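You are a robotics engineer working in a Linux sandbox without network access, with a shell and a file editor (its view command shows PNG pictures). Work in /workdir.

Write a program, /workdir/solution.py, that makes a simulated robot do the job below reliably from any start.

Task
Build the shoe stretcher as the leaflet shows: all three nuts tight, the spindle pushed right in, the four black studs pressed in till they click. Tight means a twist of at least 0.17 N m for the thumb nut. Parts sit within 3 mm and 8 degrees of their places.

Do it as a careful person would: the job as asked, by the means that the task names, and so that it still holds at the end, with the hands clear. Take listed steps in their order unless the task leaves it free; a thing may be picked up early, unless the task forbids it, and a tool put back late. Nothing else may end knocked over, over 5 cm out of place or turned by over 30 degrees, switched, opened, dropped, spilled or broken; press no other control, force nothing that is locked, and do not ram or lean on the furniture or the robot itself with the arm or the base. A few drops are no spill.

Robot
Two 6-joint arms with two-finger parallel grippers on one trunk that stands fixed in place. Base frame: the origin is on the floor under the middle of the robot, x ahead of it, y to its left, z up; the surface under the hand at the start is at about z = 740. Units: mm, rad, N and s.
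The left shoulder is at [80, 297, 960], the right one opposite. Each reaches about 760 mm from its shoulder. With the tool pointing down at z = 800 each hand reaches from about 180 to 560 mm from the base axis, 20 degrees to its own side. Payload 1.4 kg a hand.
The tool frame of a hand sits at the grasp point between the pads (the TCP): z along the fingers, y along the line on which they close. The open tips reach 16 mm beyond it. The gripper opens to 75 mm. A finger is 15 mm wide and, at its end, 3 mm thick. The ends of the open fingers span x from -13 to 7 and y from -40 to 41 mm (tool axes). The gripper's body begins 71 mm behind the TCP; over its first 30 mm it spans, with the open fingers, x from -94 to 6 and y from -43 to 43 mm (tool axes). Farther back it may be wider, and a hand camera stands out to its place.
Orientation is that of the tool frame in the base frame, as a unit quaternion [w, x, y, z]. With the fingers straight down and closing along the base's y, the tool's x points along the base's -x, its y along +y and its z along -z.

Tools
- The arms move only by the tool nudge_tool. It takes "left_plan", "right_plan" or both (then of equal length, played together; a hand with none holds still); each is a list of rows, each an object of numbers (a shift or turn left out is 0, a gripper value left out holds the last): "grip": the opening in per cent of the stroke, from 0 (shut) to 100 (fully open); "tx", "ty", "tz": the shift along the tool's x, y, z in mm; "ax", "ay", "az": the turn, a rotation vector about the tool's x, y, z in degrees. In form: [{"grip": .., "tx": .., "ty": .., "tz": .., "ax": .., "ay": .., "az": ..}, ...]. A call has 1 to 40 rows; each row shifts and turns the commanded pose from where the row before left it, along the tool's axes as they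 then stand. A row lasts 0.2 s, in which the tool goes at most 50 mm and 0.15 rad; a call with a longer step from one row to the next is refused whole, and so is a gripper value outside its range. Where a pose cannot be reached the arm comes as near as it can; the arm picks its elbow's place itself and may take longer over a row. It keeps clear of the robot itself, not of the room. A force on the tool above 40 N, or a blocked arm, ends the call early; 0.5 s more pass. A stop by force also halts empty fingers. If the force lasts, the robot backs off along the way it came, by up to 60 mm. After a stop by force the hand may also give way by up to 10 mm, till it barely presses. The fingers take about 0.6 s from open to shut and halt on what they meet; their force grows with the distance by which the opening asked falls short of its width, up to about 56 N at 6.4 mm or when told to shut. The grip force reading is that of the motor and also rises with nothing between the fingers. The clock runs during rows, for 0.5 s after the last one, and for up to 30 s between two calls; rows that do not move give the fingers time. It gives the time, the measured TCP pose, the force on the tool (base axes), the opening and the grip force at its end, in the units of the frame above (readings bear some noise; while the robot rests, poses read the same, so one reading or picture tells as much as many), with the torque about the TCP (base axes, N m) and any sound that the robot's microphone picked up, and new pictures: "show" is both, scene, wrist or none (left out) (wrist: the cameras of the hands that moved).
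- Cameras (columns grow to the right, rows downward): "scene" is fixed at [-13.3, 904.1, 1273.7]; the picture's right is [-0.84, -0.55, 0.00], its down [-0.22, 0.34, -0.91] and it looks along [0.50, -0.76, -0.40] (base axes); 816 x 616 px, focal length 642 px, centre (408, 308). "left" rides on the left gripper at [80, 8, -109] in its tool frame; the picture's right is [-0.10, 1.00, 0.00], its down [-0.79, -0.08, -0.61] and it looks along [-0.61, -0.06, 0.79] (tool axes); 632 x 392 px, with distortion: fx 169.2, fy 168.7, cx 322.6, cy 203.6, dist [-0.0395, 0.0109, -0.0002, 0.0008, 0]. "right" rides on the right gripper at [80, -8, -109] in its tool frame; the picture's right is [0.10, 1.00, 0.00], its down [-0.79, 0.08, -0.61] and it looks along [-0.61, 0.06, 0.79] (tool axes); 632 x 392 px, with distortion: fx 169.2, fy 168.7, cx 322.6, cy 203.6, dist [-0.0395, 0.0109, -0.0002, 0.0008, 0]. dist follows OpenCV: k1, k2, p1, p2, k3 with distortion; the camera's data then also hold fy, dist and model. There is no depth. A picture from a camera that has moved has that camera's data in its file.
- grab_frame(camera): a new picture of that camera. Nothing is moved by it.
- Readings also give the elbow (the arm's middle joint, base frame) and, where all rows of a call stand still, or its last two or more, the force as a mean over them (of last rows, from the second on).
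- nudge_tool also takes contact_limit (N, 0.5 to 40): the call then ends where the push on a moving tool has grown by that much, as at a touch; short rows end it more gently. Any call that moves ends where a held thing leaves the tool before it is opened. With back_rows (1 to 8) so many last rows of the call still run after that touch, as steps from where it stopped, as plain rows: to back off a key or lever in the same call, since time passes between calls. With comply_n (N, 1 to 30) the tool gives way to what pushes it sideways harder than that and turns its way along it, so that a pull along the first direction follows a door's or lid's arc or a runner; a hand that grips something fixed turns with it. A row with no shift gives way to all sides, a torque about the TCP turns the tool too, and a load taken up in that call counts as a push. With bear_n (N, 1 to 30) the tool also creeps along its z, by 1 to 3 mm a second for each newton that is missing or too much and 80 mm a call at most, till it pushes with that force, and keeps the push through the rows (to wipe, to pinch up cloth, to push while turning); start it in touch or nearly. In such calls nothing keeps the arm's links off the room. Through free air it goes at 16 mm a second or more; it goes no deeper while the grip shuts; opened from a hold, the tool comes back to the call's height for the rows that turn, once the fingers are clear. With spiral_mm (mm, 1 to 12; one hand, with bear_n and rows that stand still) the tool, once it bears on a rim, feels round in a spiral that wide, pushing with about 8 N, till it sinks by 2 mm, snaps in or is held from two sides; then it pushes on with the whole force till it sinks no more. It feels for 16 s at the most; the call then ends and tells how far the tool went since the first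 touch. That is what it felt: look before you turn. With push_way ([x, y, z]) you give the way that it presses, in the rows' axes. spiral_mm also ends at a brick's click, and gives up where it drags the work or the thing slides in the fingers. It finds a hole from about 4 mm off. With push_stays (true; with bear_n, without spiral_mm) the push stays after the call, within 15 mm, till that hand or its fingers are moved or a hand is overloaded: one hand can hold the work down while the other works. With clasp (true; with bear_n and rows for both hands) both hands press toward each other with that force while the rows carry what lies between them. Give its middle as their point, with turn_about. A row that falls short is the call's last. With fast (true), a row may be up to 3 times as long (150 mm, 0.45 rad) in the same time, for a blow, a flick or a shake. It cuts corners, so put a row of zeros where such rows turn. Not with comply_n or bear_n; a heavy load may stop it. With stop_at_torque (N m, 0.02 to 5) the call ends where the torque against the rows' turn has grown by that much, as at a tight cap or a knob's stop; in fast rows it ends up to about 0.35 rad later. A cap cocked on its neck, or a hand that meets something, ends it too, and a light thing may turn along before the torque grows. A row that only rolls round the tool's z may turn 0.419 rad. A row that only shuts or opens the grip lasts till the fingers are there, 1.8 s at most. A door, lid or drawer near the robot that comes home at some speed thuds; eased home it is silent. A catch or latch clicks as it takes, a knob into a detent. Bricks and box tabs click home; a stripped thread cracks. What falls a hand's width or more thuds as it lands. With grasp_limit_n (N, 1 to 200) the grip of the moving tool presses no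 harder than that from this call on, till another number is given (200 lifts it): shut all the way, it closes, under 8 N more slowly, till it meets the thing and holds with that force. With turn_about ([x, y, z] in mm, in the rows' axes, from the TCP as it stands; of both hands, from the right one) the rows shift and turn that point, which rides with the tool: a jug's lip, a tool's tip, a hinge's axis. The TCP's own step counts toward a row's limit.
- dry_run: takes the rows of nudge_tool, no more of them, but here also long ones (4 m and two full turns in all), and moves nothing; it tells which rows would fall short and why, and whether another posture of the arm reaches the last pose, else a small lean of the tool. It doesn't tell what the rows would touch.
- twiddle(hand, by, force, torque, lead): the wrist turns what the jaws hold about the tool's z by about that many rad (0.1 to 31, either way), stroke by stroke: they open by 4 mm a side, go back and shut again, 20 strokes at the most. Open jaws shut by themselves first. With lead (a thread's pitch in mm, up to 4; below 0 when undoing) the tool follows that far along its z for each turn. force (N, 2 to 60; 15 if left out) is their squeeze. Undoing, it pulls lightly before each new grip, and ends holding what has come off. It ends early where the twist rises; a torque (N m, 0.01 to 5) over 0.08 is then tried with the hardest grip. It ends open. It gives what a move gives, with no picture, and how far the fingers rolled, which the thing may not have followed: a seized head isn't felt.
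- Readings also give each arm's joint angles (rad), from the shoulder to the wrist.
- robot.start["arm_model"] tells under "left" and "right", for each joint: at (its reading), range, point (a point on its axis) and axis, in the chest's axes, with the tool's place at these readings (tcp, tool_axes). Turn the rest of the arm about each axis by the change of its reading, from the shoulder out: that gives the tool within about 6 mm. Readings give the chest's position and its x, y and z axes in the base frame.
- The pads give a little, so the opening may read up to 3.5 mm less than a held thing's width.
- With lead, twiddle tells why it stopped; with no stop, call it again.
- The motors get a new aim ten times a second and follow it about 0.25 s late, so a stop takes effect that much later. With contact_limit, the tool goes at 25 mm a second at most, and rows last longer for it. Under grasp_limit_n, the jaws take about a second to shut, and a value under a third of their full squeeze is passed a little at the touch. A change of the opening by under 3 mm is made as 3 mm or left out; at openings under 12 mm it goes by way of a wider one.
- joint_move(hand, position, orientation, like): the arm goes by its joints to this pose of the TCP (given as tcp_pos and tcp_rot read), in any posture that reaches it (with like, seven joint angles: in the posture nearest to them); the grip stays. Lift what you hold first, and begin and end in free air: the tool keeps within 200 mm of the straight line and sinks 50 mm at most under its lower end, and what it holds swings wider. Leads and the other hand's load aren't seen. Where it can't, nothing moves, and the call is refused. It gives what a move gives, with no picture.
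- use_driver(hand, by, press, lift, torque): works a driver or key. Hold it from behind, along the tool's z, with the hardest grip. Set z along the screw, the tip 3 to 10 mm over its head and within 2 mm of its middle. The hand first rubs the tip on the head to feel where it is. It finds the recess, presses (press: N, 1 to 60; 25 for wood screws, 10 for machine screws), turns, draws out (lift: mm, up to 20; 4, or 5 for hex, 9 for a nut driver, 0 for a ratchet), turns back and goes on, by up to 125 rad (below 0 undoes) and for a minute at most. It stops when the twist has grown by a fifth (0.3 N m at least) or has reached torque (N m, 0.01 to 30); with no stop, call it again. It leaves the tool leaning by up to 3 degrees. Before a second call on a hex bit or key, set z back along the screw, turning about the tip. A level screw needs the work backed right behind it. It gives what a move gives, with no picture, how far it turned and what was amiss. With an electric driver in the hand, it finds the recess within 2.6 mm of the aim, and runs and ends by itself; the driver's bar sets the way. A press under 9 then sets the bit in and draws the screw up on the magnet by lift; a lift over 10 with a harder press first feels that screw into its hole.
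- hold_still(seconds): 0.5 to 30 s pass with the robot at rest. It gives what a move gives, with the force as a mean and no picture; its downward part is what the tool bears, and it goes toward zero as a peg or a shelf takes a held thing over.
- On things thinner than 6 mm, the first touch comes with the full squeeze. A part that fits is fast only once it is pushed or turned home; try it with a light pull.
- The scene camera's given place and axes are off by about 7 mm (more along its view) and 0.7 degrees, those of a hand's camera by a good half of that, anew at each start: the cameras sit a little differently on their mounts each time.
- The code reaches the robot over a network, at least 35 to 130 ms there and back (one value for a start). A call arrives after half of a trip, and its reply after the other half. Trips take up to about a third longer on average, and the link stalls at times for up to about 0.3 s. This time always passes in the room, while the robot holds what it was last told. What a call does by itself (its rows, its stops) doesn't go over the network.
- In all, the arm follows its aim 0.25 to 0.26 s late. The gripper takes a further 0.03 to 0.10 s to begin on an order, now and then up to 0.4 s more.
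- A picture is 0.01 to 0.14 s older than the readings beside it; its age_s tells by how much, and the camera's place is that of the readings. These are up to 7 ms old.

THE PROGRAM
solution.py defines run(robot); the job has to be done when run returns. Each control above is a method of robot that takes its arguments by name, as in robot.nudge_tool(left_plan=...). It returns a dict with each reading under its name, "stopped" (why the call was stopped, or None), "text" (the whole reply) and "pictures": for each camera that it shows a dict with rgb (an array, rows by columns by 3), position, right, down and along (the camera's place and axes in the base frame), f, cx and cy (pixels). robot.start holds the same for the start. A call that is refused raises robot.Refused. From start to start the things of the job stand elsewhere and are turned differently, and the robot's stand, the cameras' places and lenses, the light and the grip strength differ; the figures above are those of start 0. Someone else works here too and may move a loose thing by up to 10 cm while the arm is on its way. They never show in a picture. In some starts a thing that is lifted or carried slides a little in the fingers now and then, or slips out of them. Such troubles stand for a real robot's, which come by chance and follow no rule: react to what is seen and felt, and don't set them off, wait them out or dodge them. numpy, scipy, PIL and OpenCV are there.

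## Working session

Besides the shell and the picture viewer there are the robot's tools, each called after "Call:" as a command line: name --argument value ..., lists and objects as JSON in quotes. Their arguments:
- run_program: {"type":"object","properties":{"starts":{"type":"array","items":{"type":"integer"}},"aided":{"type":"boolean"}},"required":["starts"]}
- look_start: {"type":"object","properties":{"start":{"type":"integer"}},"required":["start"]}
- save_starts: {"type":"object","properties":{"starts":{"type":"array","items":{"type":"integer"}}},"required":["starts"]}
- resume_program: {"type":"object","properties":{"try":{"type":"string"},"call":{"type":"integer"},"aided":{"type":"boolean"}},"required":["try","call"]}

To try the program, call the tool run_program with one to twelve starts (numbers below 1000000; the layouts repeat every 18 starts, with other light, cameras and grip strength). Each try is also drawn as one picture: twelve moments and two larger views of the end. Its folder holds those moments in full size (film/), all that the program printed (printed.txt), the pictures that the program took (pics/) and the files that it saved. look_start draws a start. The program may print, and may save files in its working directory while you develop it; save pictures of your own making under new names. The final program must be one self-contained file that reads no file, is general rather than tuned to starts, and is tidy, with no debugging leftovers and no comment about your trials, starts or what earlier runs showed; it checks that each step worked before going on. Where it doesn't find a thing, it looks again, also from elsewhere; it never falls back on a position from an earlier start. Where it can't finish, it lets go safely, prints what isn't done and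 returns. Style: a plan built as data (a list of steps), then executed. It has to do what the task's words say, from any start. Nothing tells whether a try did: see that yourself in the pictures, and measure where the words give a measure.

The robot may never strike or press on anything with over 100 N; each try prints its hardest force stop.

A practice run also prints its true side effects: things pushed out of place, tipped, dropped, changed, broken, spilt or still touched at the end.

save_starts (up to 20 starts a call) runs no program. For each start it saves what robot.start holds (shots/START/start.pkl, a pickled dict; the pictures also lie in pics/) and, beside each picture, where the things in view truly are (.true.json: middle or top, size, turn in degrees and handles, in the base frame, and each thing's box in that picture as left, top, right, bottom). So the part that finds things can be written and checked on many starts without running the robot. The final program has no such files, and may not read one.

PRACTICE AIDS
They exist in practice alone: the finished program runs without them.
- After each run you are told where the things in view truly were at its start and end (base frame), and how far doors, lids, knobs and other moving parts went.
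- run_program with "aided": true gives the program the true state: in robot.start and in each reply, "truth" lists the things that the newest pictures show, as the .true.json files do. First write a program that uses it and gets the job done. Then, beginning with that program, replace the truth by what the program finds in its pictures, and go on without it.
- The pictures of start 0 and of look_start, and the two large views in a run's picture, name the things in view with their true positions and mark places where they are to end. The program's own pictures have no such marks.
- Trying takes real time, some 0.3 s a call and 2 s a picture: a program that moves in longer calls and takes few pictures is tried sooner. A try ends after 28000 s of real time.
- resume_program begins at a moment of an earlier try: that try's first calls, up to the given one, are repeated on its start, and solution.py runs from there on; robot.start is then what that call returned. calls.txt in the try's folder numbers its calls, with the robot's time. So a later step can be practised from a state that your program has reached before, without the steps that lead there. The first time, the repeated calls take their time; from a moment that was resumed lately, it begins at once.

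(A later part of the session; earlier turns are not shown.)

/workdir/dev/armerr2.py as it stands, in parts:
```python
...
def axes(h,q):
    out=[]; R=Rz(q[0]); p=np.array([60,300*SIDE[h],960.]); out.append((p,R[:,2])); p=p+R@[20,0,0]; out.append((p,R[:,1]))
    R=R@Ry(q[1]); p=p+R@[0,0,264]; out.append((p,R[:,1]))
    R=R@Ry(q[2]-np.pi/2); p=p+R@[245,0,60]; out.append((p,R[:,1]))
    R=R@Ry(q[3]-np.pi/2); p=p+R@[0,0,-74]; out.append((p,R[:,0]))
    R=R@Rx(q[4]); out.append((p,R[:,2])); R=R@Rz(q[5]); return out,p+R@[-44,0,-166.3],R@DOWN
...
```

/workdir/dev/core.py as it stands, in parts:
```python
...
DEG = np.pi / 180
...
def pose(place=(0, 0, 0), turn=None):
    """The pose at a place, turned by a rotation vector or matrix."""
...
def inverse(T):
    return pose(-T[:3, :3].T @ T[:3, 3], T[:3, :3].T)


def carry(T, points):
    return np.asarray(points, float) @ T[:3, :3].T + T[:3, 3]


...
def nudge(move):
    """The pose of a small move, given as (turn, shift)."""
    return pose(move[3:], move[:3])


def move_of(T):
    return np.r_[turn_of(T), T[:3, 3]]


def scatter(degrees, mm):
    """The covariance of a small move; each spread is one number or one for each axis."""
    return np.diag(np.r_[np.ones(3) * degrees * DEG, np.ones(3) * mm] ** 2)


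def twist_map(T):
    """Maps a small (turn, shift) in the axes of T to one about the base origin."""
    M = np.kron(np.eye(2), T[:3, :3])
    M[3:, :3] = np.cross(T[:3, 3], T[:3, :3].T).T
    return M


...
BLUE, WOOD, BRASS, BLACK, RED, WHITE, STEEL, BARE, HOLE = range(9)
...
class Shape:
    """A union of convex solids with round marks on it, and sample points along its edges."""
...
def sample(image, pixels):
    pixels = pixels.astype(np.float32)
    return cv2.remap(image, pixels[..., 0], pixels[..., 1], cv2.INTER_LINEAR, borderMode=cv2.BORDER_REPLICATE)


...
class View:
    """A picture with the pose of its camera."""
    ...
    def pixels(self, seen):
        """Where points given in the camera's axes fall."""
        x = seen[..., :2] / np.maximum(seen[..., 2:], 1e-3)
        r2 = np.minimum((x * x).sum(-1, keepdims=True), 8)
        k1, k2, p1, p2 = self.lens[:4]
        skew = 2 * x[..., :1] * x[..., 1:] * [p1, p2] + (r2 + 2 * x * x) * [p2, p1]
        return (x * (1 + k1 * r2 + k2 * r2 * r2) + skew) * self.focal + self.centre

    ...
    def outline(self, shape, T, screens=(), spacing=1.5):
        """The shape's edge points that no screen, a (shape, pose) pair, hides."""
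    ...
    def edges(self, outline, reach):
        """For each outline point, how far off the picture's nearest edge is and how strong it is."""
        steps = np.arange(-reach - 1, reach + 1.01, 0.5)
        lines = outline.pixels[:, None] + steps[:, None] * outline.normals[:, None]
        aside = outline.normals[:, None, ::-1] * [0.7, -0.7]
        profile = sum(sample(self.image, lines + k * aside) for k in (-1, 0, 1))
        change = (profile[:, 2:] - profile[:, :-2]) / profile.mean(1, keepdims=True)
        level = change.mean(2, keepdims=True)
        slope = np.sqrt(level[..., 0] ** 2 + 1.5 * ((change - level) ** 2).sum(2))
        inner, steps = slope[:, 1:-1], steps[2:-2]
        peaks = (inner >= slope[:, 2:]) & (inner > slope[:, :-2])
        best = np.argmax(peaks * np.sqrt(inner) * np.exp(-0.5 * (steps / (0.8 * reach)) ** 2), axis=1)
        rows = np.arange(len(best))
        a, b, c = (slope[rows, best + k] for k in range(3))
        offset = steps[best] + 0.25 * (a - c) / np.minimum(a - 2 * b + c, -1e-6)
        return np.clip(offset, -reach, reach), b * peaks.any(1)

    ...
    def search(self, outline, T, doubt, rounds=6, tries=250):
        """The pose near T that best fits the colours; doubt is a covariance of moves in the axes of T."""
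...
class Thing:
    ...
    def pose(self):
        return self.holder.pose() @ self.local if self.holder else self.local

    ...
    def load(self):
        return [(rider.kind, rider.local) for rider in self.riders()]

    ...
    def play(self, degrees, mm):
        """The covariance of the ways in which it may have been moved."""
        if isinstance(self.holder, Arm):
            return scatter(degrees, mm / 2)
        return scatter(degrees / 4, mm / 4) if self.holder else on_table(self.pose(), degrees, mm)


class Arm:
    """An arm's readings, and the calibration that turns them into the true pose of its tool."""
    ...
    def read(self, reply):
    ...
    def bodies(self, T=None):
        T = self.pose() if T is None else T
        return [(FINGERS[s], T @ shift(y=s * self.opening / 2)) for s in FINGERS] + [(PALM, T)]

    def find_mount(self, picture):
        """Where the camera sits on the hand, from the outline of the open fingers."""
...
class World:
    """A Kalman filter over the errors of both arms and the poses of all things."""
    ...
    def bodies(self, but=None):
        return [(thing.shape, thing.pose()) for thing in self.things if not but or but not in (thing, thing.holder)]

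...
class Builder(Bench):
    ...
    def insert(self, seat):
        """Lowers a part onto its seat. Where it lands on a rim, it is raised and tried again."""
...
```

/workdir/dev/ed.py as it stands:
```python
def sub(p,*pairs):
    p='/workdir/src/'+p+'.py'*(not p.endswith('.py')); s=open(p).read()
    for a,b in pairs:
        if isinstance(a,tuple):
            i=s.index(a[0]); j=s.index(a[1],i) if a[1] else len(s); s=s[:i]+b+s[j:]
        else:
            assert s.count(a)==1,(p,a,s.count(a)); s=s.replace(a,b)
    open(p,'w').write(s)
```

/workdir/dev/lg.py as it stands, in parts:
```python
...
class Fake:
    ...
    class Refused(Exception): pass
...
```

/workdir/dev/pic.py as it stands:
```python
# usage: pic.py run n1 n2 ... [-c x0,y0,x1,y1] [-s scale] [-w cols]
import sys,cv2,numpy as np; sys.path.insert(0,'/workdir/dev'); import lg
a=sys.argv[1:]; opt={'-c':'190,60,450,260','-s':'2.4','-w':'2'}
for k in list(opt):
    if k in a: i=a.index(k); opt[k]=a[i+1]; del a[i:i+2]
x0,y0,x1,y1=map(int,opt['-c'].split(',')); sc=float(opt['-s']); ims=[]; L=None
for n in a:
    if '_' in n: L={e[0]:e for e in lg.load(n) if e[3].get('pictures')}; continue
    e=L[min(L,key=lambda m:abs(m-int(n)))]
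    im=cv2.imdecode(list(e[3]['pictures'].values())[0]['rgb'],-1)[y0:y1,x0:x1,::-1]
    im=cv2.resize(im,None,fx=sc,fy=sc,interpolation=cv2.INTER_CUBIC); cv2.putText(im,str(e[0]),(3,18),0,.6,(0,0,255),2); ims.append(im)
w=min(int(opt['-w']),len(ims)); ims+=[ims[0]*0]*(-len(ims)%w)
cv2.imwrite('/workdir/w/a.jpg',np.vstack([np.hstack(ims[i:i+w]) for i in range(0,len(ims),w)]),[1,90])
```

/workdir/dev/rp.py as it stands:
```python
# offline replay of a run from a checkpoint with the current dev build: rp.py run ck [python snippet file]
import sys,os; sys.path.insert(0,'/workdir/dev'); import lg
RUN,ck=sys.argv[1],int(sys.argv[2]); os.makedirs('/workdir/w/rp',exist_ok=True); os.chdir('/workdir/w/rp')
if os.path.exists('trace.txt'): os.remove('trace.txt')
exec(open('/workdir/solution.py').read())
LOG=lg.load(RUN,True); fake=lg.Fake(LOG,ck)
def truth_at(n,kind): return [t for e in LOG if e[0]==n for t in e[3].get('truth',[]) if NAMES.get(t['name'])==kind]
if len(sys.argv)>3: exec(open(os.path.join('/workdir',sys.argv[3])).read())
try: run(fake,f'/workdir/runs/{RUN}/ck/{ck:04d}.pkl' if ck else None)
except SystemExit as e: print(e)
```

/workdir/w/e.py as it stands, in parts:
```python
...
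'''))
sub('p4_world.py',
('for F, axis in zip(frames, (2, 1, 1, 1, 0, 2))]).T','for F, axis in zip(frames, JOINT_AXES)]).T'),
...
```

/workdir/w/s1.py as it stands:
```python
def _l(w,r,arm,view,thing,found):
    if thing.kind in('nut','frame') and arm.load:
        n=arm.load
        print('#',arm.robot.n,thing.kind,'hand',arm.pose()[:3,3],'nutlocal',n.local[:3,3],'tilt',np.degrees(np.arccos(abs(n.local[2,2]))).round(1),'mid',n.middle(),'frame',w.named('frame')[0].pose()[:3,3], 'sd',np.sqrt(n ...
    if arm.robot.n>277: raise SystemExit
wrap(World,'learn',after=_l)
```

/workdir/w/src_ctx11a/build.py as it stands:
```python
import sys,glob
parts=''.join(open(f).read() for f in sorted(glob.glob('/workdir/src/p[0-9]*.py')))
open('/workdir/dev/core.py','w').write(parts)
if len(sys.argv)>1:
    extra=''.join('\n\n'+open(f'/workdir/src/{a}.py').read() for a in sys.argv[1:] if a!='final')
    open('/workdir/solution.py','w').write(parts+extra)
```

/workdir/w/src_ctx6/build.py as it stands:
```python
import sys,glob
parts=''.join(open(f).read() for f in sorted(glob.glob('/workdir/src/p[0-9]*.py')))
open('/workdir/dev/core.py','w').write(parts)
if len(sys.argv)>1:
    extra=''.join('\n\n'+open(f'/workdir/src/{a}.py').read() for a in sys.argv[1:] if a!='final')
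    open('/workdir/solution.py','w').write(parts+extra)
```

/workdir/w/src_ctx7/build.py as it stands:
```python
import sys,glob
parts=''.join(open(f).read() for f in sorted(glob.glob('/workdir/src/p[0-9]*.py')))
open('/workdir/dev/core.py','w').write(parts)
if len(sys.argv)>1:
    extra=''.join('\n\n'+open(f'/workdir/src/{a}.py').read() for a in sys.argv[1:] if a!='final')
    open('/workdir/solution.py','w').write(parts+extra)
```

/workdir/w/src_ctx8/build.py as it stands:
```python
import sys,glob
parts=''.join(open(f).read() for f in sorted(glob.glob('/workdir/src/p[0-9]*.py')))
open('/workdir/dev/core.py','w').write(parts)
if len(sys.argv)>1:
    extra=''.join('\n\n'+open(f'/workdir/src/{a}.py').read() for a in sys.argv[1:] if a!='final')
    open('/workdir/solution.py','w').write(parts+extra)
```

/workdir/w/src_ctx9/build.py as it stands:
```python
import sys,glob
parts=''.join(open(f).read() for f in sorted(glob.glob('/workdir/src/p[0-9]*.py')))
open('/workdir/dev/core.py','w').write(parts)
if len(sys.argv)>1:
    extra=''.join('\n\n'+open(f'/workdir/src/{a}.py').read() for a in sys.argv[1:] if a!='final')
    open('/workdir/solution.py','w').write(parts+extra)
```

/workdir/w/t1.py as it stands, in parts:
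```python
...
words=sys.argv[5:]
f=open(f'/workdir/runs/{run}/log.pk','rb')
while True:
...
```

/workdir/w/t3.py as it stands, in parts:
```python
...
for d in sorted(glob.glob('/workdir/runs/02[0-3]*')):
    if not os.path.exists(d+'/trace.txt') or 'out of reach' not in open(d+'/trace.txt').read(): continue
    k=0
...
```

```bash
cd /workdir/src; sed -n 1,88p p3_see.py; cat ../dev/cstat.py | head -40
```

```text
# ---------------------------------------------------------------- pictures

def sample(image, pixels):
    pixels = pixels.astype(np.float32)
    return cv2.remap(image, pixels[..., 0], pixels[..., 1], cv2.INTER_LINEAR, borderMode=cv2.BORDER_REPLICATE)


def step_up(value, width):
    return 0.5 + 0.5 * np.tanh(value / width)


@dataclass
class Outline:
    """Edge points of a shape in a picture."""
    points: np.ndarray
    pixels: np.ndarray
    normals: np.ndarray
    rim: np.ndarray
    colour: np.ndarray
    weight: np.ndarray


class View:
    """A picture with the pose of its camera."""

    def __init__(self, picture):
        self.focal = np.array([picture["f"], picture.get("fy", picture["f"])])
        self.centre = np.array([picture["cx"], picture["cy"]]) - 0.5
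        self.lens = np.array(picture.get("dist", [0] * 5), float)
        self.image = cv2.GaussianBlur(np.asarray(picture["rgb"], np.float32) + 20, (0, 0), 0.5)
        self.size = np.array(self.image.shape[1::-1])
        axes = np.array([picture["right"], picture["down"], picture["along"]]).T
        self.pose = pose(picture["position"], Rotation.from_matrix(axes).as_matrix())
        self.colours, self.blurred = None, {}

    def pixels(self, seen):
        """Where points given in the camera's axes fall."""
        x = seen[..., :2] / np.maximum(seen[..., 2:], 1e-3)
        r2 = np.minimum((x * x).sum(-1, keepdims=True), 8)
        k1, k2, p1, p2 = self.lens[:4]
        skew = 2 * x[..., :1] * x[..., 1:] * [p1, p2] + (r2 + 2 * x * x) * [p2, p1]
        return (x * (1 + k1 * r2 + k2 * r2 * r2) + skew) * self.focal + self.centre

    def project(self, points):
        return self.pixels(carry(inverse(self.pose), points))

    def inside(self, pixels, margin=3):
        return (pixels > margin).all(-1) & (pixels < self.size - 1 - margin).all(-1)

    def ground(self, pixels, height=TABLE):
        """Where the pixels' rays meet a level plane; rays that miss it end far away."""
        matrix = np.array([[self.focal[0], 0, self.centre[0]], [0, self.focal[1], self.centre[1]], [0, 0, 1]])
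        x = cv2.undistortPointsIter(np.asarray(pixels, float).reshape(-1, 1, 2), matrix, self.lens,
                                    None, None, (1, 20, 0)).reshape(-1, 2)
        rays = np.c_[x, np.ones(len(x))] @ self.pose[:3, :3].T
        return self.pose[:3, 3] + rays * (height - self.pose[2, 3]) / np.minimum(rays[:, 2:], -1e-3)

    def table_tone(self, known=None):
        """The colour of the bare table, as logarithms; a known tone picks the pixels that show it."""
        grid = np.mgrid[10:self.size[0]:12, 10:self.size[1] // 2:6].reshape(2, -1).T
        tones = np.log(self.image[grid[:, 1], grid[:, 0]])
        if known is None:
            ahead = tones[(np.abs(self.ground(grid)[:, :2] - (600, 0)) < (200, 330)).all(1)]
            ahead = ahead[ahead.mean(1) > np.median(ahead.mean(1)) - 0.25]
            known = ahead[np.argsort(ahead[:, 0] - ahead[:, 2])[len(ahead) // 4]]
        bare = (np.ptp(tones - known, axis=1) < 0.06) & (np.abs((tones - known).mean(1)) < 0.35)
        return np.median(tones[bare], 0) if bare.sum() > 100 else known

    def sort_colours(self, tone):
        """Rates every pixel for each material, by how it differs from the table's tone."""
        r, g, b = np.moveaxis(np.log(self.image) - self.table_tone(tone), 2, 0).astype(np.float32)
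        warmth, flush, level = r - b, r - 2 * g + b, (r + g + b) / 3
        warm, blue = step_up(warmth - 0.24, 0.08), step_up(-warmth - 0.3, 0.14)
        red, brass = warm * step_up(flush - 0.2, 0.1), warm * step_up(-flush - 0.24, 0.08)
        bare = step_up(0.055 - np.hypot(warmth, flush), 0.015) * step_up(0.38 - np.abs(level), 0.05)
        lit = cv2.blur(level * bare, (81, 81)) / (cv2.blur(bare, (81, 81)) + 0.02)
        black = step_up(lit - level - 0.22, 0.09) * step_up(0.3 - np.abs(warmth), 0.06)
        maps = {BLUE: blue, WOOD: warm - red - brass, BRASS: brass, BLACK: black, RED: red, STEEL: 1 - warm,
                WHITE: step_up(level - 0.2, 0.08) * step_up(0.08 - np.abs(warmth - 0.14), 0.02), BARE: bare}
        self.colours = np.stack([maps[c] for c in sorted(maps)], -1)

    def soft_colours(self, blur):
        if blur not in self.blurred:
            self.blurred[blur] = cv2.GaussianBlur(self.colours, (0, 0), blur)
        return self.blurred[blur]

from replay import *
exec(open('core.py').read()); exec(open('../src/lab.py').read())
import time
def alltruth(log):
    out=[]
    for n,k,r in log:
        for t in r.get('truth') or []:
            if not any(u['name']==t['name'] and norm(np.subtract(u['centre'],t['centre']))<8 for u in out): out.append(t)
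    return out
def sil(view,shape,T):
    m=np.zeros(view.size[::-1],np.uint8)
    for c in shape.corners:
        seen=carry(inverse(view.pose)@T,c)
        if seen[:,2].min()>5: cv2.fillConvexPoly(m,cv2.convexHull((view.pixels(seen)*8).astype(np.int32)),1,cv2.LINE_8,3)
    return m
if __name__=='__main__':
  data={}
  for s in range(12):
    log=load(f'018_start{s}'); fk=Fake(log); w=World(); L,R=Hand(w,'left',fk),Hand(w,'right',fk); w.arms=[L,R]
    tr=alltruth(log); seed(w,tr); t0=time.time()
    B=[truepose(t) for t in tr if t['name']=='spindle board'][0]
    print(s,[(t.kind,(inverse(B)@t.pose())[:3,3].round(1).tolist()) for t in w.things if t.kind in('link','spindle')])
    for rep in range(1):
      for n,k,r in log[1:]:
        for a in w.arms: a.read(r)
        for a in w.arms:
            p=(r.get('pictures') or {}).get(a.name)
            if not p: continue
            v=w.view(a,p); eye=v.pose[:3,3]
            ok=[t for t in sorted(w.things,key=lambda t:norm(t.pose()[:3,3]-eye)/t.shape.radius) if w.track(a,v,t,wide=False)]
            light=np.log(v.image); ms={t:sil(v,t.shape,t.pose()) for t in w.things}
            hand=sum(sil(v,*b) for b in a.bodies())>0
            g=np.mgrid[420:560:10,-250:200:10].reshape(2,-1).T; px=v.project(np.c_[g,np.full(len(g),TABLE)]); px=px[v.inside(px)].astype(int)
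            busy=cv2.dilate((sum(ms.values())+hand>0).astype(np.uint8),np.ones((9,9)))
            px=px[busy[px[:,1],px[:,0]]==0]
            if len(px)<30: continue
            ref=np.median(light[px[:,1],px[:,0]],0); data.setdefault('table',[]).append(light[px[:,1],px[:,0]]-ref); data.setdefault('ref',[]).append(ref[None])
            for t in ok:
                others=sum(m for u,m in ms.items() if u is not t and u.kind not in('board','rack'))+hand
                m=cv2.erode(ms[t],np.ones((3,3)))&(cv2.dilate((others>0).astype(np.uint8),np.ones((3,3)))==0)
```

```bash
cd /workdir/dev; export OMP_NUM_THREADS=1 OPENBLAS_NUM_THREADS=1
cat > ../w/b1.py <<'EOF'
import sys,re,os,pickle,glob; sys.path.insert(0,'/workdir/dev')
exec(open('/workdir/dev/core.py').read())
np.set_printoptions(precision=2,suppress=True,linewidth=200)
def first(run):
    e=pickle.load(open(f'/workdir/runs/{run}/log.pk','rb'))[3]
    for p in e['pictures'].values(): p['rgb']=cv2.imdecode(p['rgb'],-1)
    return e
rows=[]
for d in sorted(glob.glob('/workdir/runs/02[237]_start*')):
    run=os.path.basename(d); tr=open(d+'/trace.txt').read().split('\n'); kind=None; hand=None; tips={}
    for l in tr:
        if l.startswith('==='): kind=l
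        m=re.search(r'look (.) ',l)
        if m: hand=m[1]
        m=re.search(r' tip \[([^]]*)\]',l)
        if m and ('wedge' in kind or 'bearing' in kind): tips.setdefault(hand,[]).append(float(m[1].split()[2]))
    st=first(run)
    for h,v in tips.items():
        name={'l':'left','r':'right'}[h]; w=World(); a=Arm(w,name); a.read(st); p=st['pictures'][name]; a.find_mount(p)
        view=View(p); nominal=inverse(a.reading)@view.pose; view.pose=a.mount
        *fingers,palm=a.bodies(np.eye(4)); both=Shape([(carry(T,c),BLACK) for s,T in fingers for c in s.corners],crease=179)
        o=view.outline(both,np.eye(4),[palm]); off,strength=view.edges(o,2)
        steps=np.arange(-5,5.01,.5); raw=np.asarray(p['rgb'],np.float32).mean(2)
        good=o.rim&(strength>0.15)&(o.points[:,2]<0)&(o.points[:,2]>-50)
        prof=sample(raw,o.pixels[good][:,None]+(steps+off[good][:,None])[...,None]*o.normals[good][:,None]); lo,hi=prof[:,:2].mean(1),prof[:,-2:].mean(1)
        ok=hi>lo+15; pn=np.median(((prof-lo[:,None])/(hi-lo)[:,None])[ok],0); d=np.diff(pn); x=steps[:-1]+.25; mu=(d*x).sum()/d.sum(); sd=np.sqrt((d*(x-mu)**2).sum()/d.sum())
        rows.append((np.mean(v),run,h,sd,mu,np.median(lo),np.median(hi),np.median(off[o.rim&(strength>.1)]),move_of(inverse(nominal)@a.mount)/np.repeat([DEG,1],3),p['f']))
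for r in sorted(rows,key=lambda r:r[0]): print('%.1f %s %s blur%.2f mu%.2f lo%.0f hi%.0f off%.2f'%r[:8],r[8],'%.1f'%r[9])
EOF
python ../w/b1.py
```

```text
-0.3 023_start25 l blur0.74 mu0.02 lo49 hi107 off-0.00 [ 0.    0.01  0.28 -0.59 -0.29 -0.8 ] 169.2
0.0 027_start24 r blurnan mu-0.01 lo43 hi116 off0.02 [-0.1  -0.06 -0.26 -1.55 -0.96  2.75] 169.2
0.2 023_start31 l blur0.63 mu-0.01 lo49 hi108 off-0.00 [ 0.07 -0.1   0.03 -0.5  -0.4  -0.4 ] 169.2
0.2 027_start19 l blurnan mu-0.01 lo51 hi137 off-0.00 [-0.   -0.11 -0.25  0.42  0.13 -4.85] 169.2
0.3 027_start24 l blur0.63 mu0.01 lo42 hi115 off-0.00 [ 0.14  0.08 -0.05  3.26 -0.5   5.27] 169.2
0.3 027_start48 r blurnan mu-0.06 lo45 hi133 off0.03 [ 0.04 -0.06 -0.2  -1.83 -0.55  8.51] 169.2
0.3 023_start26 l blurnan mu0.03 lo32 hi95 off0.03 [-0.08 -0.12 -0.13  0.91 -2.35  1.98] 169.2
0.4 027_start21 l blur0.67 mu-0.01 lo55 hi142 off0.03 [-0.13 -0.11 -0.12  0.88 -4.4   2.36] 169.2
0.5 027_start43 l blur0.44 mu0.01 lo28 hi88 off-0.02 [-0.01  0.08 -0.05  1.78  1.61  4.37] 169.2
0.6 023_start33 l blur0.63 mu-0.02 lo34 hi97 off-0.01 [ 0.18  0.01  0.07  3.13 -2.17 -0.06] 169.2
0.7 022_start17 l blur0.75 mu0.03 lo38 hi104 off-0.00 [-0.06  0.03  0.23 -0.42  2.21  2.13] 169.2
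0.7 023_start28 l blurnan mu-0.05 lo42 hi122 off0.00 [ 0.12 -0.22 -0.58 -1.35 -1.47 -0.18] 169.2
0.8 027_start27 l blur0.42 mu0.00 lo49 hi133 off-0.00 [ 0.12 -0.23 -0.2  -4.23 -2.3   2.28] 169.2
0.8 022_start0 l blur0.47 mu0.02 lo36 hi114 off0.01 [-0.09  0.07  0.16 -1.66  2.92  5.81] 169.2
0.9 023_start35 l blurnan mu-0.06 lo41 hi115 off0.02 [ 0.07  0.04  0.07  1.92 -1.62 -0.81] 169.2
0.9 027_start18 l blur0.53 mu-0.01 lo35 hi87 off0.02 [-0.1  -0.08  0.03 -0.75  1.42 -0.9 ] 169.2
0.9 022_start9 l blur0.55 mu-0.01 lo54 hi155 off-0.01 [ 0.01 -0.02  0.01 -0.74  2.99  2.01] 169.2
0.9 027_start21 r blur0.48 mu-0.01 lo47 hi120 off0.01 [-0.1  -0.03  0.08 -4.43 -1.87 -0.17] 169.2
0.9 022_start3 r blur0.78 mu-0.00 lo36 hi98 off-0.02 [ 0.11  0.08  0.08  4.33 -2.73 -0.17] 169.2
1.0 023_start29 l blur0.46 mu-0.04 lo46 hi127 off0.04 [ 0.05 -0.08 -0.48  0.19 -3.35 10.41] 169.2
1.1 023_start34 l blur0.69 mu0.04 lo45 hi144 off0.01 [-0.08  0.03 -0.4   0.14 -1.3   6.49] 169.2
1.1 023_start22 l blur0.90 mu0.03 lo48 hi122 off-0.02 [ 0.06 -0.24 -0.19 -2.73 -4.21 -0.39] 169.2
1.2 027_start27 r blur0.68 mu0.03 lo58 hi147 off0.01 [-0.03  0.13  0.15  0.8  -0.33  4.6 ] 169.2
1.3 022_start14 l blur0.49 mu0.01 lo40 hi106 off0.01 [ 0.04 -0.03 -0.2  -0.04 -1.46  0.39] 169.2
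1.3 027_start43 r blur0.25 mu-0.05 lo33 hi116 off0.01 [ 0.11 -0.17 -0.14 -4.18 -3.69  0.63] 169.2
1.4 027_start23 r blur0.71 mu0.01 lo47 hi120 off-0.02 [ 0.2   0.03 -0.08  0.95 -3.21 -3.57] 169.2
1.5 023_start34 r blur0.95 mu0.06 lo40 hi122 off-0.01 [-0.03 -0.03 -0.2  -0.99  0.25 -4.16] 169.2
1.7 027_start20 r blur0.94 mu0.03 lo40 hi112 off-0.01 [-0.02 -0.04  0.04  1.16 -3.99  2.03] 169.2
1.7 022_start5 r blur1.03 mu0.07 lo45 hi127 off-0.00 [ 0.07 -0.04 -0.34 -1.39 -3.01  1.7 ] 169.2
1.8 022_start4 l blur0.76 mu0.05 lo40 hi127 off-0.03 [ 0.16  0.08 -0.06  3.81  3.06 -7.34] 169.2
1.8 022_start14 r blur0.93 mu0.05 lo46 hi113 off0.03 [-0.16 -0.06 -0.06 -0.29 -1.5   3.86] 169.2
1.9 027_start20 l blur0.88 mu0.04 lo35 hi103 off-0.01 [ 0.07 -0.   -0.04  0.7   0.38  9.17] 169.2
2.2 027_start49 l blur0.99 mu0.05 lo41 hi118 off-0.02 [ 0.15 -0.17 -0.03 -4.3  -0.59 -1.82] 169.2
2.5 027_start32 l blur0.94 mu0.07 lo49 hi131 off-0.02 [ 0.24 -0.03 -0.04  3.33 -2.11 -4.64] 169.2/workdir/dev/../w/b1.py:26: RuntimeWarning: invalid value encountered in sqrt
  ok=hi>lo+15; pn=np.median(((prof-lo[:,None])/(hi-lo)[:,None])[ok],0); d=np.diff(pn); x=steps[:-1]+.25; mu=(d*x).sum()/d.sum(); sd=np.sqrt((d*(x-mu)**2).sum()/d.sum())
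```

```bash
cd /workdir/dev; export OMP_NUM_THREADS=1 OPENBLAS_NUM_THREADS=1
cat >> ../w/b1.py <<'EOF'
print()
out=[]
for r in sorted(rows,key=lambda r:r[0]):
    st=first(r[1]); name={'l':'left','r':'right'}[r[2]]; w=World(); a=Arm(w,name); a.read(st); p=st['pictures'][name]; a.find_mount(p); M0=a.mount
    *fingers,palm=a.bodies(np.eye(4)); both=Shape([(carry(T,c),BLACK) for s,T in fingers for c in s.corners],crease=179)
    res=[]
    for gamma,erode,tipcut in ((1,0,99),(2.2,0,99),(1,1,99),(1,0,8),(1,1,8),(2.2,1,8)):
        view=View(p); nominal=inverse(a.reading)@view.pose; view.pose=M0
        if gamma!=1: view.image=cv2.GaussianBlur((np.asarray(p['rgb'],np.float32)/100)**gamma*100+20,(0,0),.5)
        lever=twist_map(M0); P=np.zeros((7,7)); P[:6,:6]=lever@scatter(.25,3.5)@lever.T; P[6,6]=erode*.25
        T=np.eye(4); moved=np.r_[move_of(M0@inverse(nominal))*-1,0]; e=0
        for it in range(4):
            o=view.outline(both,T,[palm]); off,strength=view.edges(o,1.5); off=off-e
            seen=carry(inverse(view.pose),o.points); axes=(inverse(view.pose)@T)[:3,:3].T
            slide=((view.pixels(seen+.01*axes[:,None])-o.pixels)*o.normals).sum(2).T/.01
            R=np.c_[np.cross(carry(inverse(T),o.points),slide),slide,np.ones(len(off))]
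            wt=o.weight*np.clip((strength-.03)/.12,0,1)/(1+(off/.5)**2)**2*2*min(1,4/np.sqrt(len(off)))*(o.points[:,2]<tipcut)
            H,g=R.T@(R*wt[:,None]),R.T@(wt*off); step=np.linalg.solve(np.eye(7)+P@H,P@(g+H@moved))-moved
            T=T@nudge(step[:6]); e+=step[6]; moved+=step
        res+= [r[0]-(carry(T,Z*16)[2]-16),e] if erode else [r[0]-(carry(T,Z*16)[2]-16)]
    out.append([r[3]]+res)
out=np.array(out); print(out); print(out.mean(0),out.std(0))
EOF
python ../w/b1.py 2>/dev/null | tail -37
```

```text
2.5 027_start32 l blur0.94 mu0.07 lo49 hi131 off-0.02 [ 0.24 -0.03 -0.04  3.33 -2.11 -4.64] 169.2

[[ 0.74 -0.27 -1.28 -0.2   0.02 -0.4  -0.48 -0.01 -1.1   0.16]
 [  nan -0.2  -0.79  0.23  0.13 -0.33  0.04  0.09 -0.38  0.14]
 [ 0.63  0.16 -0.55  0.31  0.05  0.04  0.18  0.04 -0.14  0.18]
 [  nan  0.36 -0.2   0.8   0.09  0.24  0.96  0.13  0.67  0.23]
 [ 0.63  0.01 -0.96 -0.69 -0.19 -0.49 -1.2  -0.21 -1.78 -0.09]
 [  nan -0.1  -0.45 -0.41 -0.08 -0.53 -1.04 -0.15 -1.2  -0.09]
 [  nan  0.18 -0.09  0.72  0.15 -0.06  0.32  0.1   0.24  0.15]
 [ 0.67  0.21 -0.66  0.35  0.04 -0.02  0.17  0.05 -0.36  0.18]
 [ 0.44  0.41 -0.04  0.35 -0.02  0.15  0.04 -0.03 -0.14  0.07]
 [ 0.63  0.47 -0.44  0.26 -0.06  0.19 -0.23 -0.09 -0.6   0.05]
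 [ 0.75  0.71 -0.5   0.82  0.03  0.62  0.73  0.03  0.02  0.22]
 [  nan  0.57  0.04  0.59  0.01  0.39  0.54  0.04  0.32  0.11]
 [ 0.42  0.64  0.16  0.46 -0.05  0.05 -0.17 -0.07 -0.24  0.02]
 [ 0.47  0.76 -0.06  0.83  0.02  0.48  0.5   0.   -0.18  0.11]
 [  nan  0.83  0.35  0.95  0.04  0.59  0.66  0.02  0.65  0.16]
 [ 0.53  0.91  0.34  1.52  0.17  0.83  1.55  0.18  1.34  0.3 ]
 [ 0.55  0.88  0.12  0.81 -0.02  0.77  0.58 -0.05  0.29  0.11]
 [ 0.48  0.92  0.08  1.21  0.08  0.68  0.98  0.07  0.53  0.18]
 [ 0.78  0.91 -0.41  0.28 -0.14  0.72  0.02 -0.14 -0.53  0.06]
 [ 0.46  0.47 -0.16  0.14 -0.12 -0.25 -1.48 -0.33 -2.28 -0.29]
 [ 0.69  0.85  0.06  0.69 -0.05  0.55  0.24 -0.09 -0.32 -0.  ]
 [ 0.9   1.16 -0.05  0.9  -0.11  0.96  0.55 -0.12  0.03  0.12]
 [ 0.68  1.04  0.21  0.99 -0.01  0.67  0.5  -0.05  0.16  0.07]
 [ 0.49  1.25  0.52  1.36  0.03  1.01  1.14  0.03  0.78  0.13]
 [ 0.25  1.09  0.67  1.05 -0.01  0.76  0.61 -0.05  0.3   0.04]
 [ 0.71  1.4   0.24  1.3  -0.04  1.27  1.02 -0.06  0.58  0.15]
 [ 0.95  1.71  0.58  2.04  0.08  1.81  2.32  0.1   1.95  0.32]
 [ 0.94  1.53  0.32  1.28 -0.09  1.37  1.16 -0.09  0.32  0.12]
 [ 1.03  1.49  0.1   1.16 -0.08  1.39  1.09 -0.08  0.49  0.17]
 [ 0.76  2.17  0.96  2.41  0.06  2.48  3.15  0.14  2.5   0.33]
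 [ 0.93  1.68  0.43  1.78  0.02  1.46  1.55  0.02  0.84  0.2 ]
 [ 0.88  1.68  0.62  0.96 -0.21  1.4   0.42 -0.27 -0.14 -0.09]
 [ 0.99  2.15  0.72  1.83 -0.08  2.01  1.83 -0.04  1.44  0.2 ]
 [ 0.94  2.6   0.99  2.37 -0.08  2.65  2.5  -0.06  1.58  0.17]]
[  nan  0.9   0.03  0.87 -0.01  0.69  0.61 -0.03  0.17  0.11] [ nan 0.69 0.52 0.71 0.09 0.79 0.97 0.11 0.96 0.12]
```

```bash
cd /workdir; export OMP_NUM_THREADS=1 OPENBLAS_NUM_THREADS=1
cat > w/e1.py <<'EOF'
from ed import sub
sub('p3_see',
('''        self.image = cv2.GaussianBlur(np.asarray(picture["rgb"], np.float32) + 20, (0, 0), 0.5)
''','''        levels = np.asarray(picture["rgb"], np.float32) + 20
        self.image, self.light = (cv2.GaussianBlur(field, (0, 0), 0.5) for field in (levels, levels ** GAMMA))
'''),
('''sample(self.image, lines + k * aside) for k in (-1, 0, 1))
        change = (profile[:, 2:] - profile[:, :-2]) / profile.mean(1, keepdims=True)
''','''sample(self.light, lines + k * aside) for k in (-1, 0, 1))
        change = (profile[:, 2:] - profile[:, :-2]) / (GAMMA * profile.mean(1, keepdims=True))
'''),
('''def sample(image''','''GAMMA = 2.4


def sample(image'''))
sub('p4_world',
('''            return scatter(degrees, mm / 2)
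''','''            down, sideways = self.pose()[2, :3], np.clip(self.shape.radius / 45, 0, 1) ** 2
            return scatter(degrees, sideways * mm / 2) + np.pad(np.outer(down, down), (3, 0)) * (1 - sideways ** 2) * mm ** 2 / 4
'''))
EOF
cd dev; PYTHONPATH=. python ../w/e1.py; cd ../src; python build.py lab hook; cd ..
sed -e "s#'/workdir/w/rp'#'/workdir/w/rp'+os.environ.get('D','')#g" -i dev/rp.py
cat > w/s2.py <<'EOF'
GAMMA=float(os.environ.get('G',2.4))
def _tol(s,name):
    def f(**k):
        if not s.log: raise SystemExit('log ended')
        if s.log[0][1]!=name: raise SystemExit(f'log diverges at {s.log[0][0]}: {s.log[0][1]} vs {name}')
        e=s.log.pop(0)
        if 'refused' in e[3]: raise s.Refused(e[3]['refused'])
        return e[3]
    return f
EOF
for s in 20 32; do (NOV=1 D=$s python dev/rp.py 027_start$s 0 w/s2.py | tail -1) & done; wait; for s in 20 32; do paste <(grep " look" w/rp$s/trace.txt| cut -c1-75) <(grep " look" runs/027_start$s/trace.txt | cut -c1-75) | column -t -s$'\t' | head -22; done
```

```text
log diverges at 110: nudge_tool vs grab_frame
log diverges at 107: grab_frame vs nudge_toolbash: column: command not found
bash: column: command not found
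```

```bash
cd /workdir; export OMP_NUM_THREADS=1 OPENBLAS_NUM_THREADS=1
for s in 20 32; do paste <(grep " look" w/rp$s/trace.txt| cut -c1-62 | awk '{printf "%-62s\n",$0}') <(grep " look" runs/027_start$s/trace.txt | cut -c1-62) | head -22; done; tail -3 w/rp20/trace.txt;  tail -3 w/rp32/trace.txt; grep -E "^#(10[5-9]|110) " runs/027_start{20,32}/trace.txt | cut -c1-150
```

```text
=== #0 t0 cpu2 look over the table 0                          	=== #0 t0 cpu2 look over the table 0
=== #61 t139 cpu18 look over the table 1                      	=== #61 t139 cpu40 look over the table 1
	#105  look l frame:T0.73
	#107  look l frame:T0.69
	#111  look l frame:T0.73 (dz-0 tilt2/2)
	#114  look l frame:T0.74 (dz0 tilt1/1)
	#118  look l frame:T0.70
	#121  look r right toe:T0.84
	#123  look r right toe:T0.83
	#127  look r right toe:T0.82 (dz0 tilt0/0)
	#130  look r frame:T0.66 right toe:T0.81 (dz0 tilt0/1)
	#132  look r frame:T0.66 right toe:T0.82 (dz0 tilt1/1)
	#142  look r frame:T0.74
	#145  look r left toe:T0.85
	#147  look r left toe:T0.85
	#151  look r left toe:T0.82 (dz0 tilt1/1)
	#154  look r frame:T0.75 left toe:T0.70 (dz1 tilt0/1)
	#156  look r frame:T0.77 left toe:T0.70 (dz-0 tilt1/1)
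	#164  look r frame:T0.72
	#169  look l wedge:T0.87
	#171  look l wedge:T0.84
	#175  look l wedge:T0.88 (dz-1 tilt0/1)
=== #0 t0 cpu1 look over the table 0                          	=== #0 t0 cpu2 look over the table 0
#17  look l frame:T0.64                                       	#17  look l frame:T0.68
#19  look l frame:T0.66                                       	#19  look l frame:T0.67
#23  look l frame:T0.61 (dz0 tilt2/1)                         	#23  look l frame:T0.69 (dz1 tilt2/1)
#27  look l frame:T0.69 (dz-0 tilt3/3)                        	#27  look l frame:T0.70 (dz2 tilt1/3)
#31  look l frame:T0.70                                       	#31  look l frame:T0.73
#36  look r right toe:T0.87                                   	#36  look r right toe:T0.85
#38  look r right toe:T0.84                                   	#38  look r right toe:T0.85
#42  look r right toe:T0.82 (dz1 tilt0/0)                     	#42  look r right toe:T0.84 (dz1 tilt1/0)
#45  look r frame:T0.69 right toe:T0.81 (dz-0 tilt1/1)        	#45  look r frame:T0.73 right toe:T0.82 (dz1 tilt1/1)
#47  look r frame:T0.68 right toe:T0.81 (dz-1 tilt1/1)        	#47  look r frame:T0.69 right toe:T0.83 (dz0 tilt0/1)
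#58  look r frame:T0.79                                       	#58  look r frame:T0.82
#62  look r left toe:T0.80                                    	#62  look r left toe:T0.82
#64  look r left toe:T0.80                                    	#64  look r left toe:T0.84
#68  look r left toe:T0.82 (dz0 tilt2/2)                      	#68  look r left toe:T0.83 (dz1 tilt1/2)
#72  look r left toe:T0.81 (dz-1 tilt2/1)                     	#72  look r left toe:T0.83 (dz0 tilt1/1)
#76  look r left toe:T0.78                                    	#76  look r left toe:T0.81
#79  look r left toe:T0.85                                    	#79  look r left toe:T0.85
#81  look r left toe:T0.83                                    	#81  look r left toe:T0.84
#85  look r left toe:T0.72 (dz0 tilt0/0)                      	#85  look r left toe:T0.73 (dz1 tilt0/0)
#88  look r frame:T0.79 left toe:T0.69 (dz-0 tilt1/1)         	#88  look r frame:T0.80 left toe:T0.69 (dz-0 tilt1/1)
#90  look r frame:T0.77 left toe:T0.69 (dz0 tilt0/1)          	#90  look r frame:T0.78 left toe:T0.69 (dz0 tilt0/1)
#100  observe ['wedge'] False 
#103  observe ['wedge'] False 
#105  observe ['wedge'] False 
#105  grasped wedge F[ 1. -0.  1.] Mz0.01 w23.0 lag[-1.4 -1.7 -0.5] off [-1.1  0.5  1.9]
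#107  look l wedge:T0.75 (dz1 tilt1/0)
#107  set_down wedge [400. 230. 740.] y90
runs/027_start20/trace.txt:#105  look l frame:T0.73
runs/027_start20/trace.txt:#107  look l frame:T0.69
runs/027_start20/trace.txt:#109  grasped frame F[ 1. -1.  2.] Mz-0.06 w53.2 lag[-1.2 -0.  -2.3] off [ 0.2  0.2 -1. ]
runs/027_start32/trace.txt:#105  grasped wedge F[ 1. -0.  1.] Mz0.01 w23.0 lag[ 0.3  0.3 -1.5] off [0.7 0.3 0. ]
runs/027_start32/trace.txt:#107  look l wedge:T0.74 (dz1 tilt1/0)
runs/027_start32/trace.txt:#107  set_down wedge [400. 220. 740.] y60
```

```bash
cd /workdir; export OMP_NUM_THREADS=1 OPENBLAS_NUM_THREADS=1
cat > w/e1.py <<'EOF'
from ed import sub
sub('p3_see',
(('''        change = (profile[:, 2:]''','''    def evidence'''),
'''        slope, contrast = steepness(profile), steepness(profile ** (1 / GAMMA))
        inner, steps = slope[:, 1:-1], steps[2:-2]
        peaks = (inner >= slope[:, 2:]) & (inner > slope[:, :-2])
        best = np.argmax(peaks * np.sqrt(contrast[:, 1:-1]) * np.exp(-0.5 * (steps / (0.8 * reach)) ** 2), axis=1)
        rows = np.arange(len(best))
        a, b, c = (slope[rows, best + k] for k in range(3))
        offset = steps[best] + 0.25 * (a - c) / np.minimum(a - 2 * b + c, -1e-6)
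        return np.clip(offset, -reach, reach), contrast[rows, best + 1] * peaks.any(1)

'''),
('''@dataclass
class Outline''','''def steepness(profiles):
    """The relative change of brightness and hue along rows of colours."""
    change = (profiles[:, 2:] - profiles[:, :-2]) / profiles.mean(1, keepdims=True)
    level = change.mean(2, keepdims=True)
    return np.sqrt(level[..., 0] ** 2 + 1.5 * ((change - level) ** 2).sum(2))


@dataclass
class Outline'''))
EOF
cd dev; PYTHONPATH=. python ../w/e1.py; cd ../src; python build.py lab hook; cd ..; bash w/cmp.sh a 2.4 32:156 23:215 24:300 18:200 2>&1 | cut -c1-200;  bash w/cmp.sh b 2.0 32:156 23:215 24:300 18:200 2>&1 | grep rpb | cut -c1-200
```

```text
log ended
other camera at 215
log ended
other camera at 171
runs/027_start32/t n 42 score 0.759 min 0.59 tips ['2.4', '2.7'] dz t1 t0 t-0 t0 w-0 w-0 w0 
w/rpa32/trace.txt n 42 score 0.753 min 0.56 tips ['0.3'] dz t0 t-0 t-0 t0 w-0 w1 w1 
runs/027_start23/t n 64 score 0.769 min 0.35 tips ['1.3', '1.5'] dz t0 t0 t0 t0 w-1 w1 w-1 b-1 b-1 b-1 h-0 h0 
w/rpa23/trace.txt n 60 score 0.737 min 0.31 tips ['-0.1', '0.2'] dz t-0 t-1 t-0 t-1 w-0 w1 w-0 b-1 b-1 b-0 
runs/027_start24/t n 88 score 0.772 min 0.31 tips ['0.', '0.3', '0.2'] dz t-0 t-0 t-0 t-0 t0 w-0 w0 w-1 b-1 b-2 b-2 b-2 h0 h-1 l-1 l-1 n-1 n-1 
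w/rpa24/trace.txt n 84 score 0.747 min 0.26 tips ['-0.7', '-0.8', '-0.8'] dz t-0 t-1 t-1 t-1 t-0 w-0 w0 w-1 b-1 b-2 b-1 b-2 h-1 h-2 l-1 l-1 n-1 n-1 
runs/027_start18/t n 61 score 0.770 min 0.49 tips ['0.9', '0.8'] dz t0 t-0 t0 t-0 w-1 w-1 w-1 b-1 b-1 b-1 b-0 
w/rpa18/trace.txt n 47 score 0.729 min 0.34 tips ['0.2'] dz t-0 t-1 t0 t-1 w-1 w-0 w-0 
w/rpb32/trace.txt n 41 score 0.762 min 0.59 tips ['0.6'] dz t0 t-0 t-0 t0 w-0 w0 w0 
w/rpb23/trace.txt n 64 score 0.765 min 0.53 tips ['0.2', '0.5'] dz t-0 t-0 t-0 t-0 w-0 w1 w-0 b-1 b-1 b-0 h0 h0 
w/rpb24/trace.txt n 88 score 0.757 min 0.28 tips ['-0.6', '-0.4', '-0.5'] dz t-0 t-0 t-1 t-0 t0 w0 w0 w-1 b-0 b-2 b-1 b-2 h-0 h-2 l-1 l-1 n-1 n-1 
w/rpb18/trace.txt n 28 score 0.665 min 0.00 tips [] dz t-0 t-1 
```

```bash
cd /workdir; export OMP_NUM_THREADS=1 OPENBLAS_NUM_THREADS=1; sed -i 's/^GAMMA = 2.4/GAMMA = 2.0/' src/p3_see.py; sed -i "s/'G',2.4/'G',2.0/" w/s2.py; cd src; python build.py lab hook; cd ..; sed -i 's/>277/>297/' w/s1.py; python dev/rp.py 027_start20 283 w/s1.py | tail -3| cut -c1-200; sed -i 's/>297/>275/' w/s1.py; python dev/rp.py 027_start23 261 w/s1.py | tail -3 | cut -c1-200; grep "nut:" w/rp/trace.txt; grep -E "observe|LOST" runs/027_start20/trace.txt | head -50 | cut -c1-150 | awk 'NR<12 || NR>36'
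```

```text
# 293 nut hand [ 331.9 -204.6  776.8] nutlocal [ 0.4 -0.  19.1] tilt 0.2 mid [ 331.4 -204.7  764.5] frame [318.6  -5.8 740.1] sd [1.4 0.7 2.  0.5 0.4 0.6]
# 296 frame hand [298.5 -36.6 824.8] nutlocal [ 0.4 -0.  19.1] tilt 0.2 mid [298.7 -36.8 812.5] frame [318.7  -5.1 740. ] sd [1.4 0.8 2.  0.5 0.4 0.6]

# 274 frame hand [386.7 -32.1 829.6] nutlocal [-0.6 -0.  20.6] tilt 0.3 mid [386.1 -31.7 815.8] frame [410.   -1.1 740.1] sd [1.4 0.8 2.  0.5 0.4 0.6]
# 274 nut hand [386.7 -32.1 829.5] nutlocal [-0.6 -0.  20.7] tilt 0.3 mid [386.1 -31.6 815.6] frame [410.   -1.1 740.1] sd [1.3 0.8 2.  0.4 0.3 0.6]

#265  look r nut:T0.93
#267  look r nut:T0.92
#271  look r nut:T0.91 (dz-1 tilt0/0)
#274  look r frame:T0.64 nut:T0.52 (dz-0 tilt0/0)
#3  observe all False frame0.00 right0.00 left 0.00 nut0.00 nut0.00
#5  observe all False frame0.00 right0.00 left 0.00 nut0.00 nut0.00
#7  observe all False frame0.56 nut0.52 nut0.00 board0.00 left 0.00 heel0.00 right0.00 beari0.00
#10  observe all False frame0.71 nut0.00 nut0.00 board0.71 left 0.76 heel0.92 right0.79 beari0.92
#12  observe all False frame0.00 nut0.00 nut0.00 board0.00 left 0.76 heel0.00 right0.80 beari0.00
#14  observe all False frame0.66 nut0.68 nut0.72 board0.73 left 0.73 heel0.00 right0.75 beari0.84 rack0.00 nut0.00
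#17  observe ['wedge'] False 
#22  observe ['wedge'] False 
#25  observe ['wedge'] False 
#28  observe ['wedge'] False 
#31  observe ['wedge'] False 
#103  observe ['wedge'] False wedge0.00
#121  observe ['heel', 'left toe', 'right toe'] False left 0.78 heel0.00 right0.84
#204  observe ['bearing', 'nut'] False nut0.85 nut0.00 beari0.89 nut0.00
#303  LOST nut [298. -35. 785.] y143
#309  observe ['nut'] False nut0.00 nut0.72
#309  observe ['nut'] True nut0.00 nut0.73
#312  observe ['nut'] False nut0.00 nut0.00
#312  observe ['nut'] True nut0.00 nut0.00
#315  observe ['nut'] False nut0.00 nut0.00
#315  observe ['nut'] True nut0.00 nut0.00
#317  observe ['nut'] False nut0.69 nut0.75
#317  observe ['nut'] True nut0.67 nut0.76
#321  observe ['nut'] False nut0.76 nut0.72
#321  observe ['nut'] True nut0.77 nut0.68
```

```bash
cd /workdir; grep observe runs/027_start20/trace.txt | cut -d' ' -f1 | head -42 | tr '\n' ' '; python dev/pic.py 027_start20 3 5 7 103 -c 0,0,632,392 -s 1.4 -w 2
```

```text
#3 #5 #7 #10 #12 #14 #17 #22 #25 #28 #31 #33 #36 #38 #40 #42 #45 #50 #52 #54 #57 #59 #61 #67 #70 #72 #75 #77 #79 #82 #86 #90 #93 #96 #98 #100 #103 #121 #204 #309 #309 #312 
```

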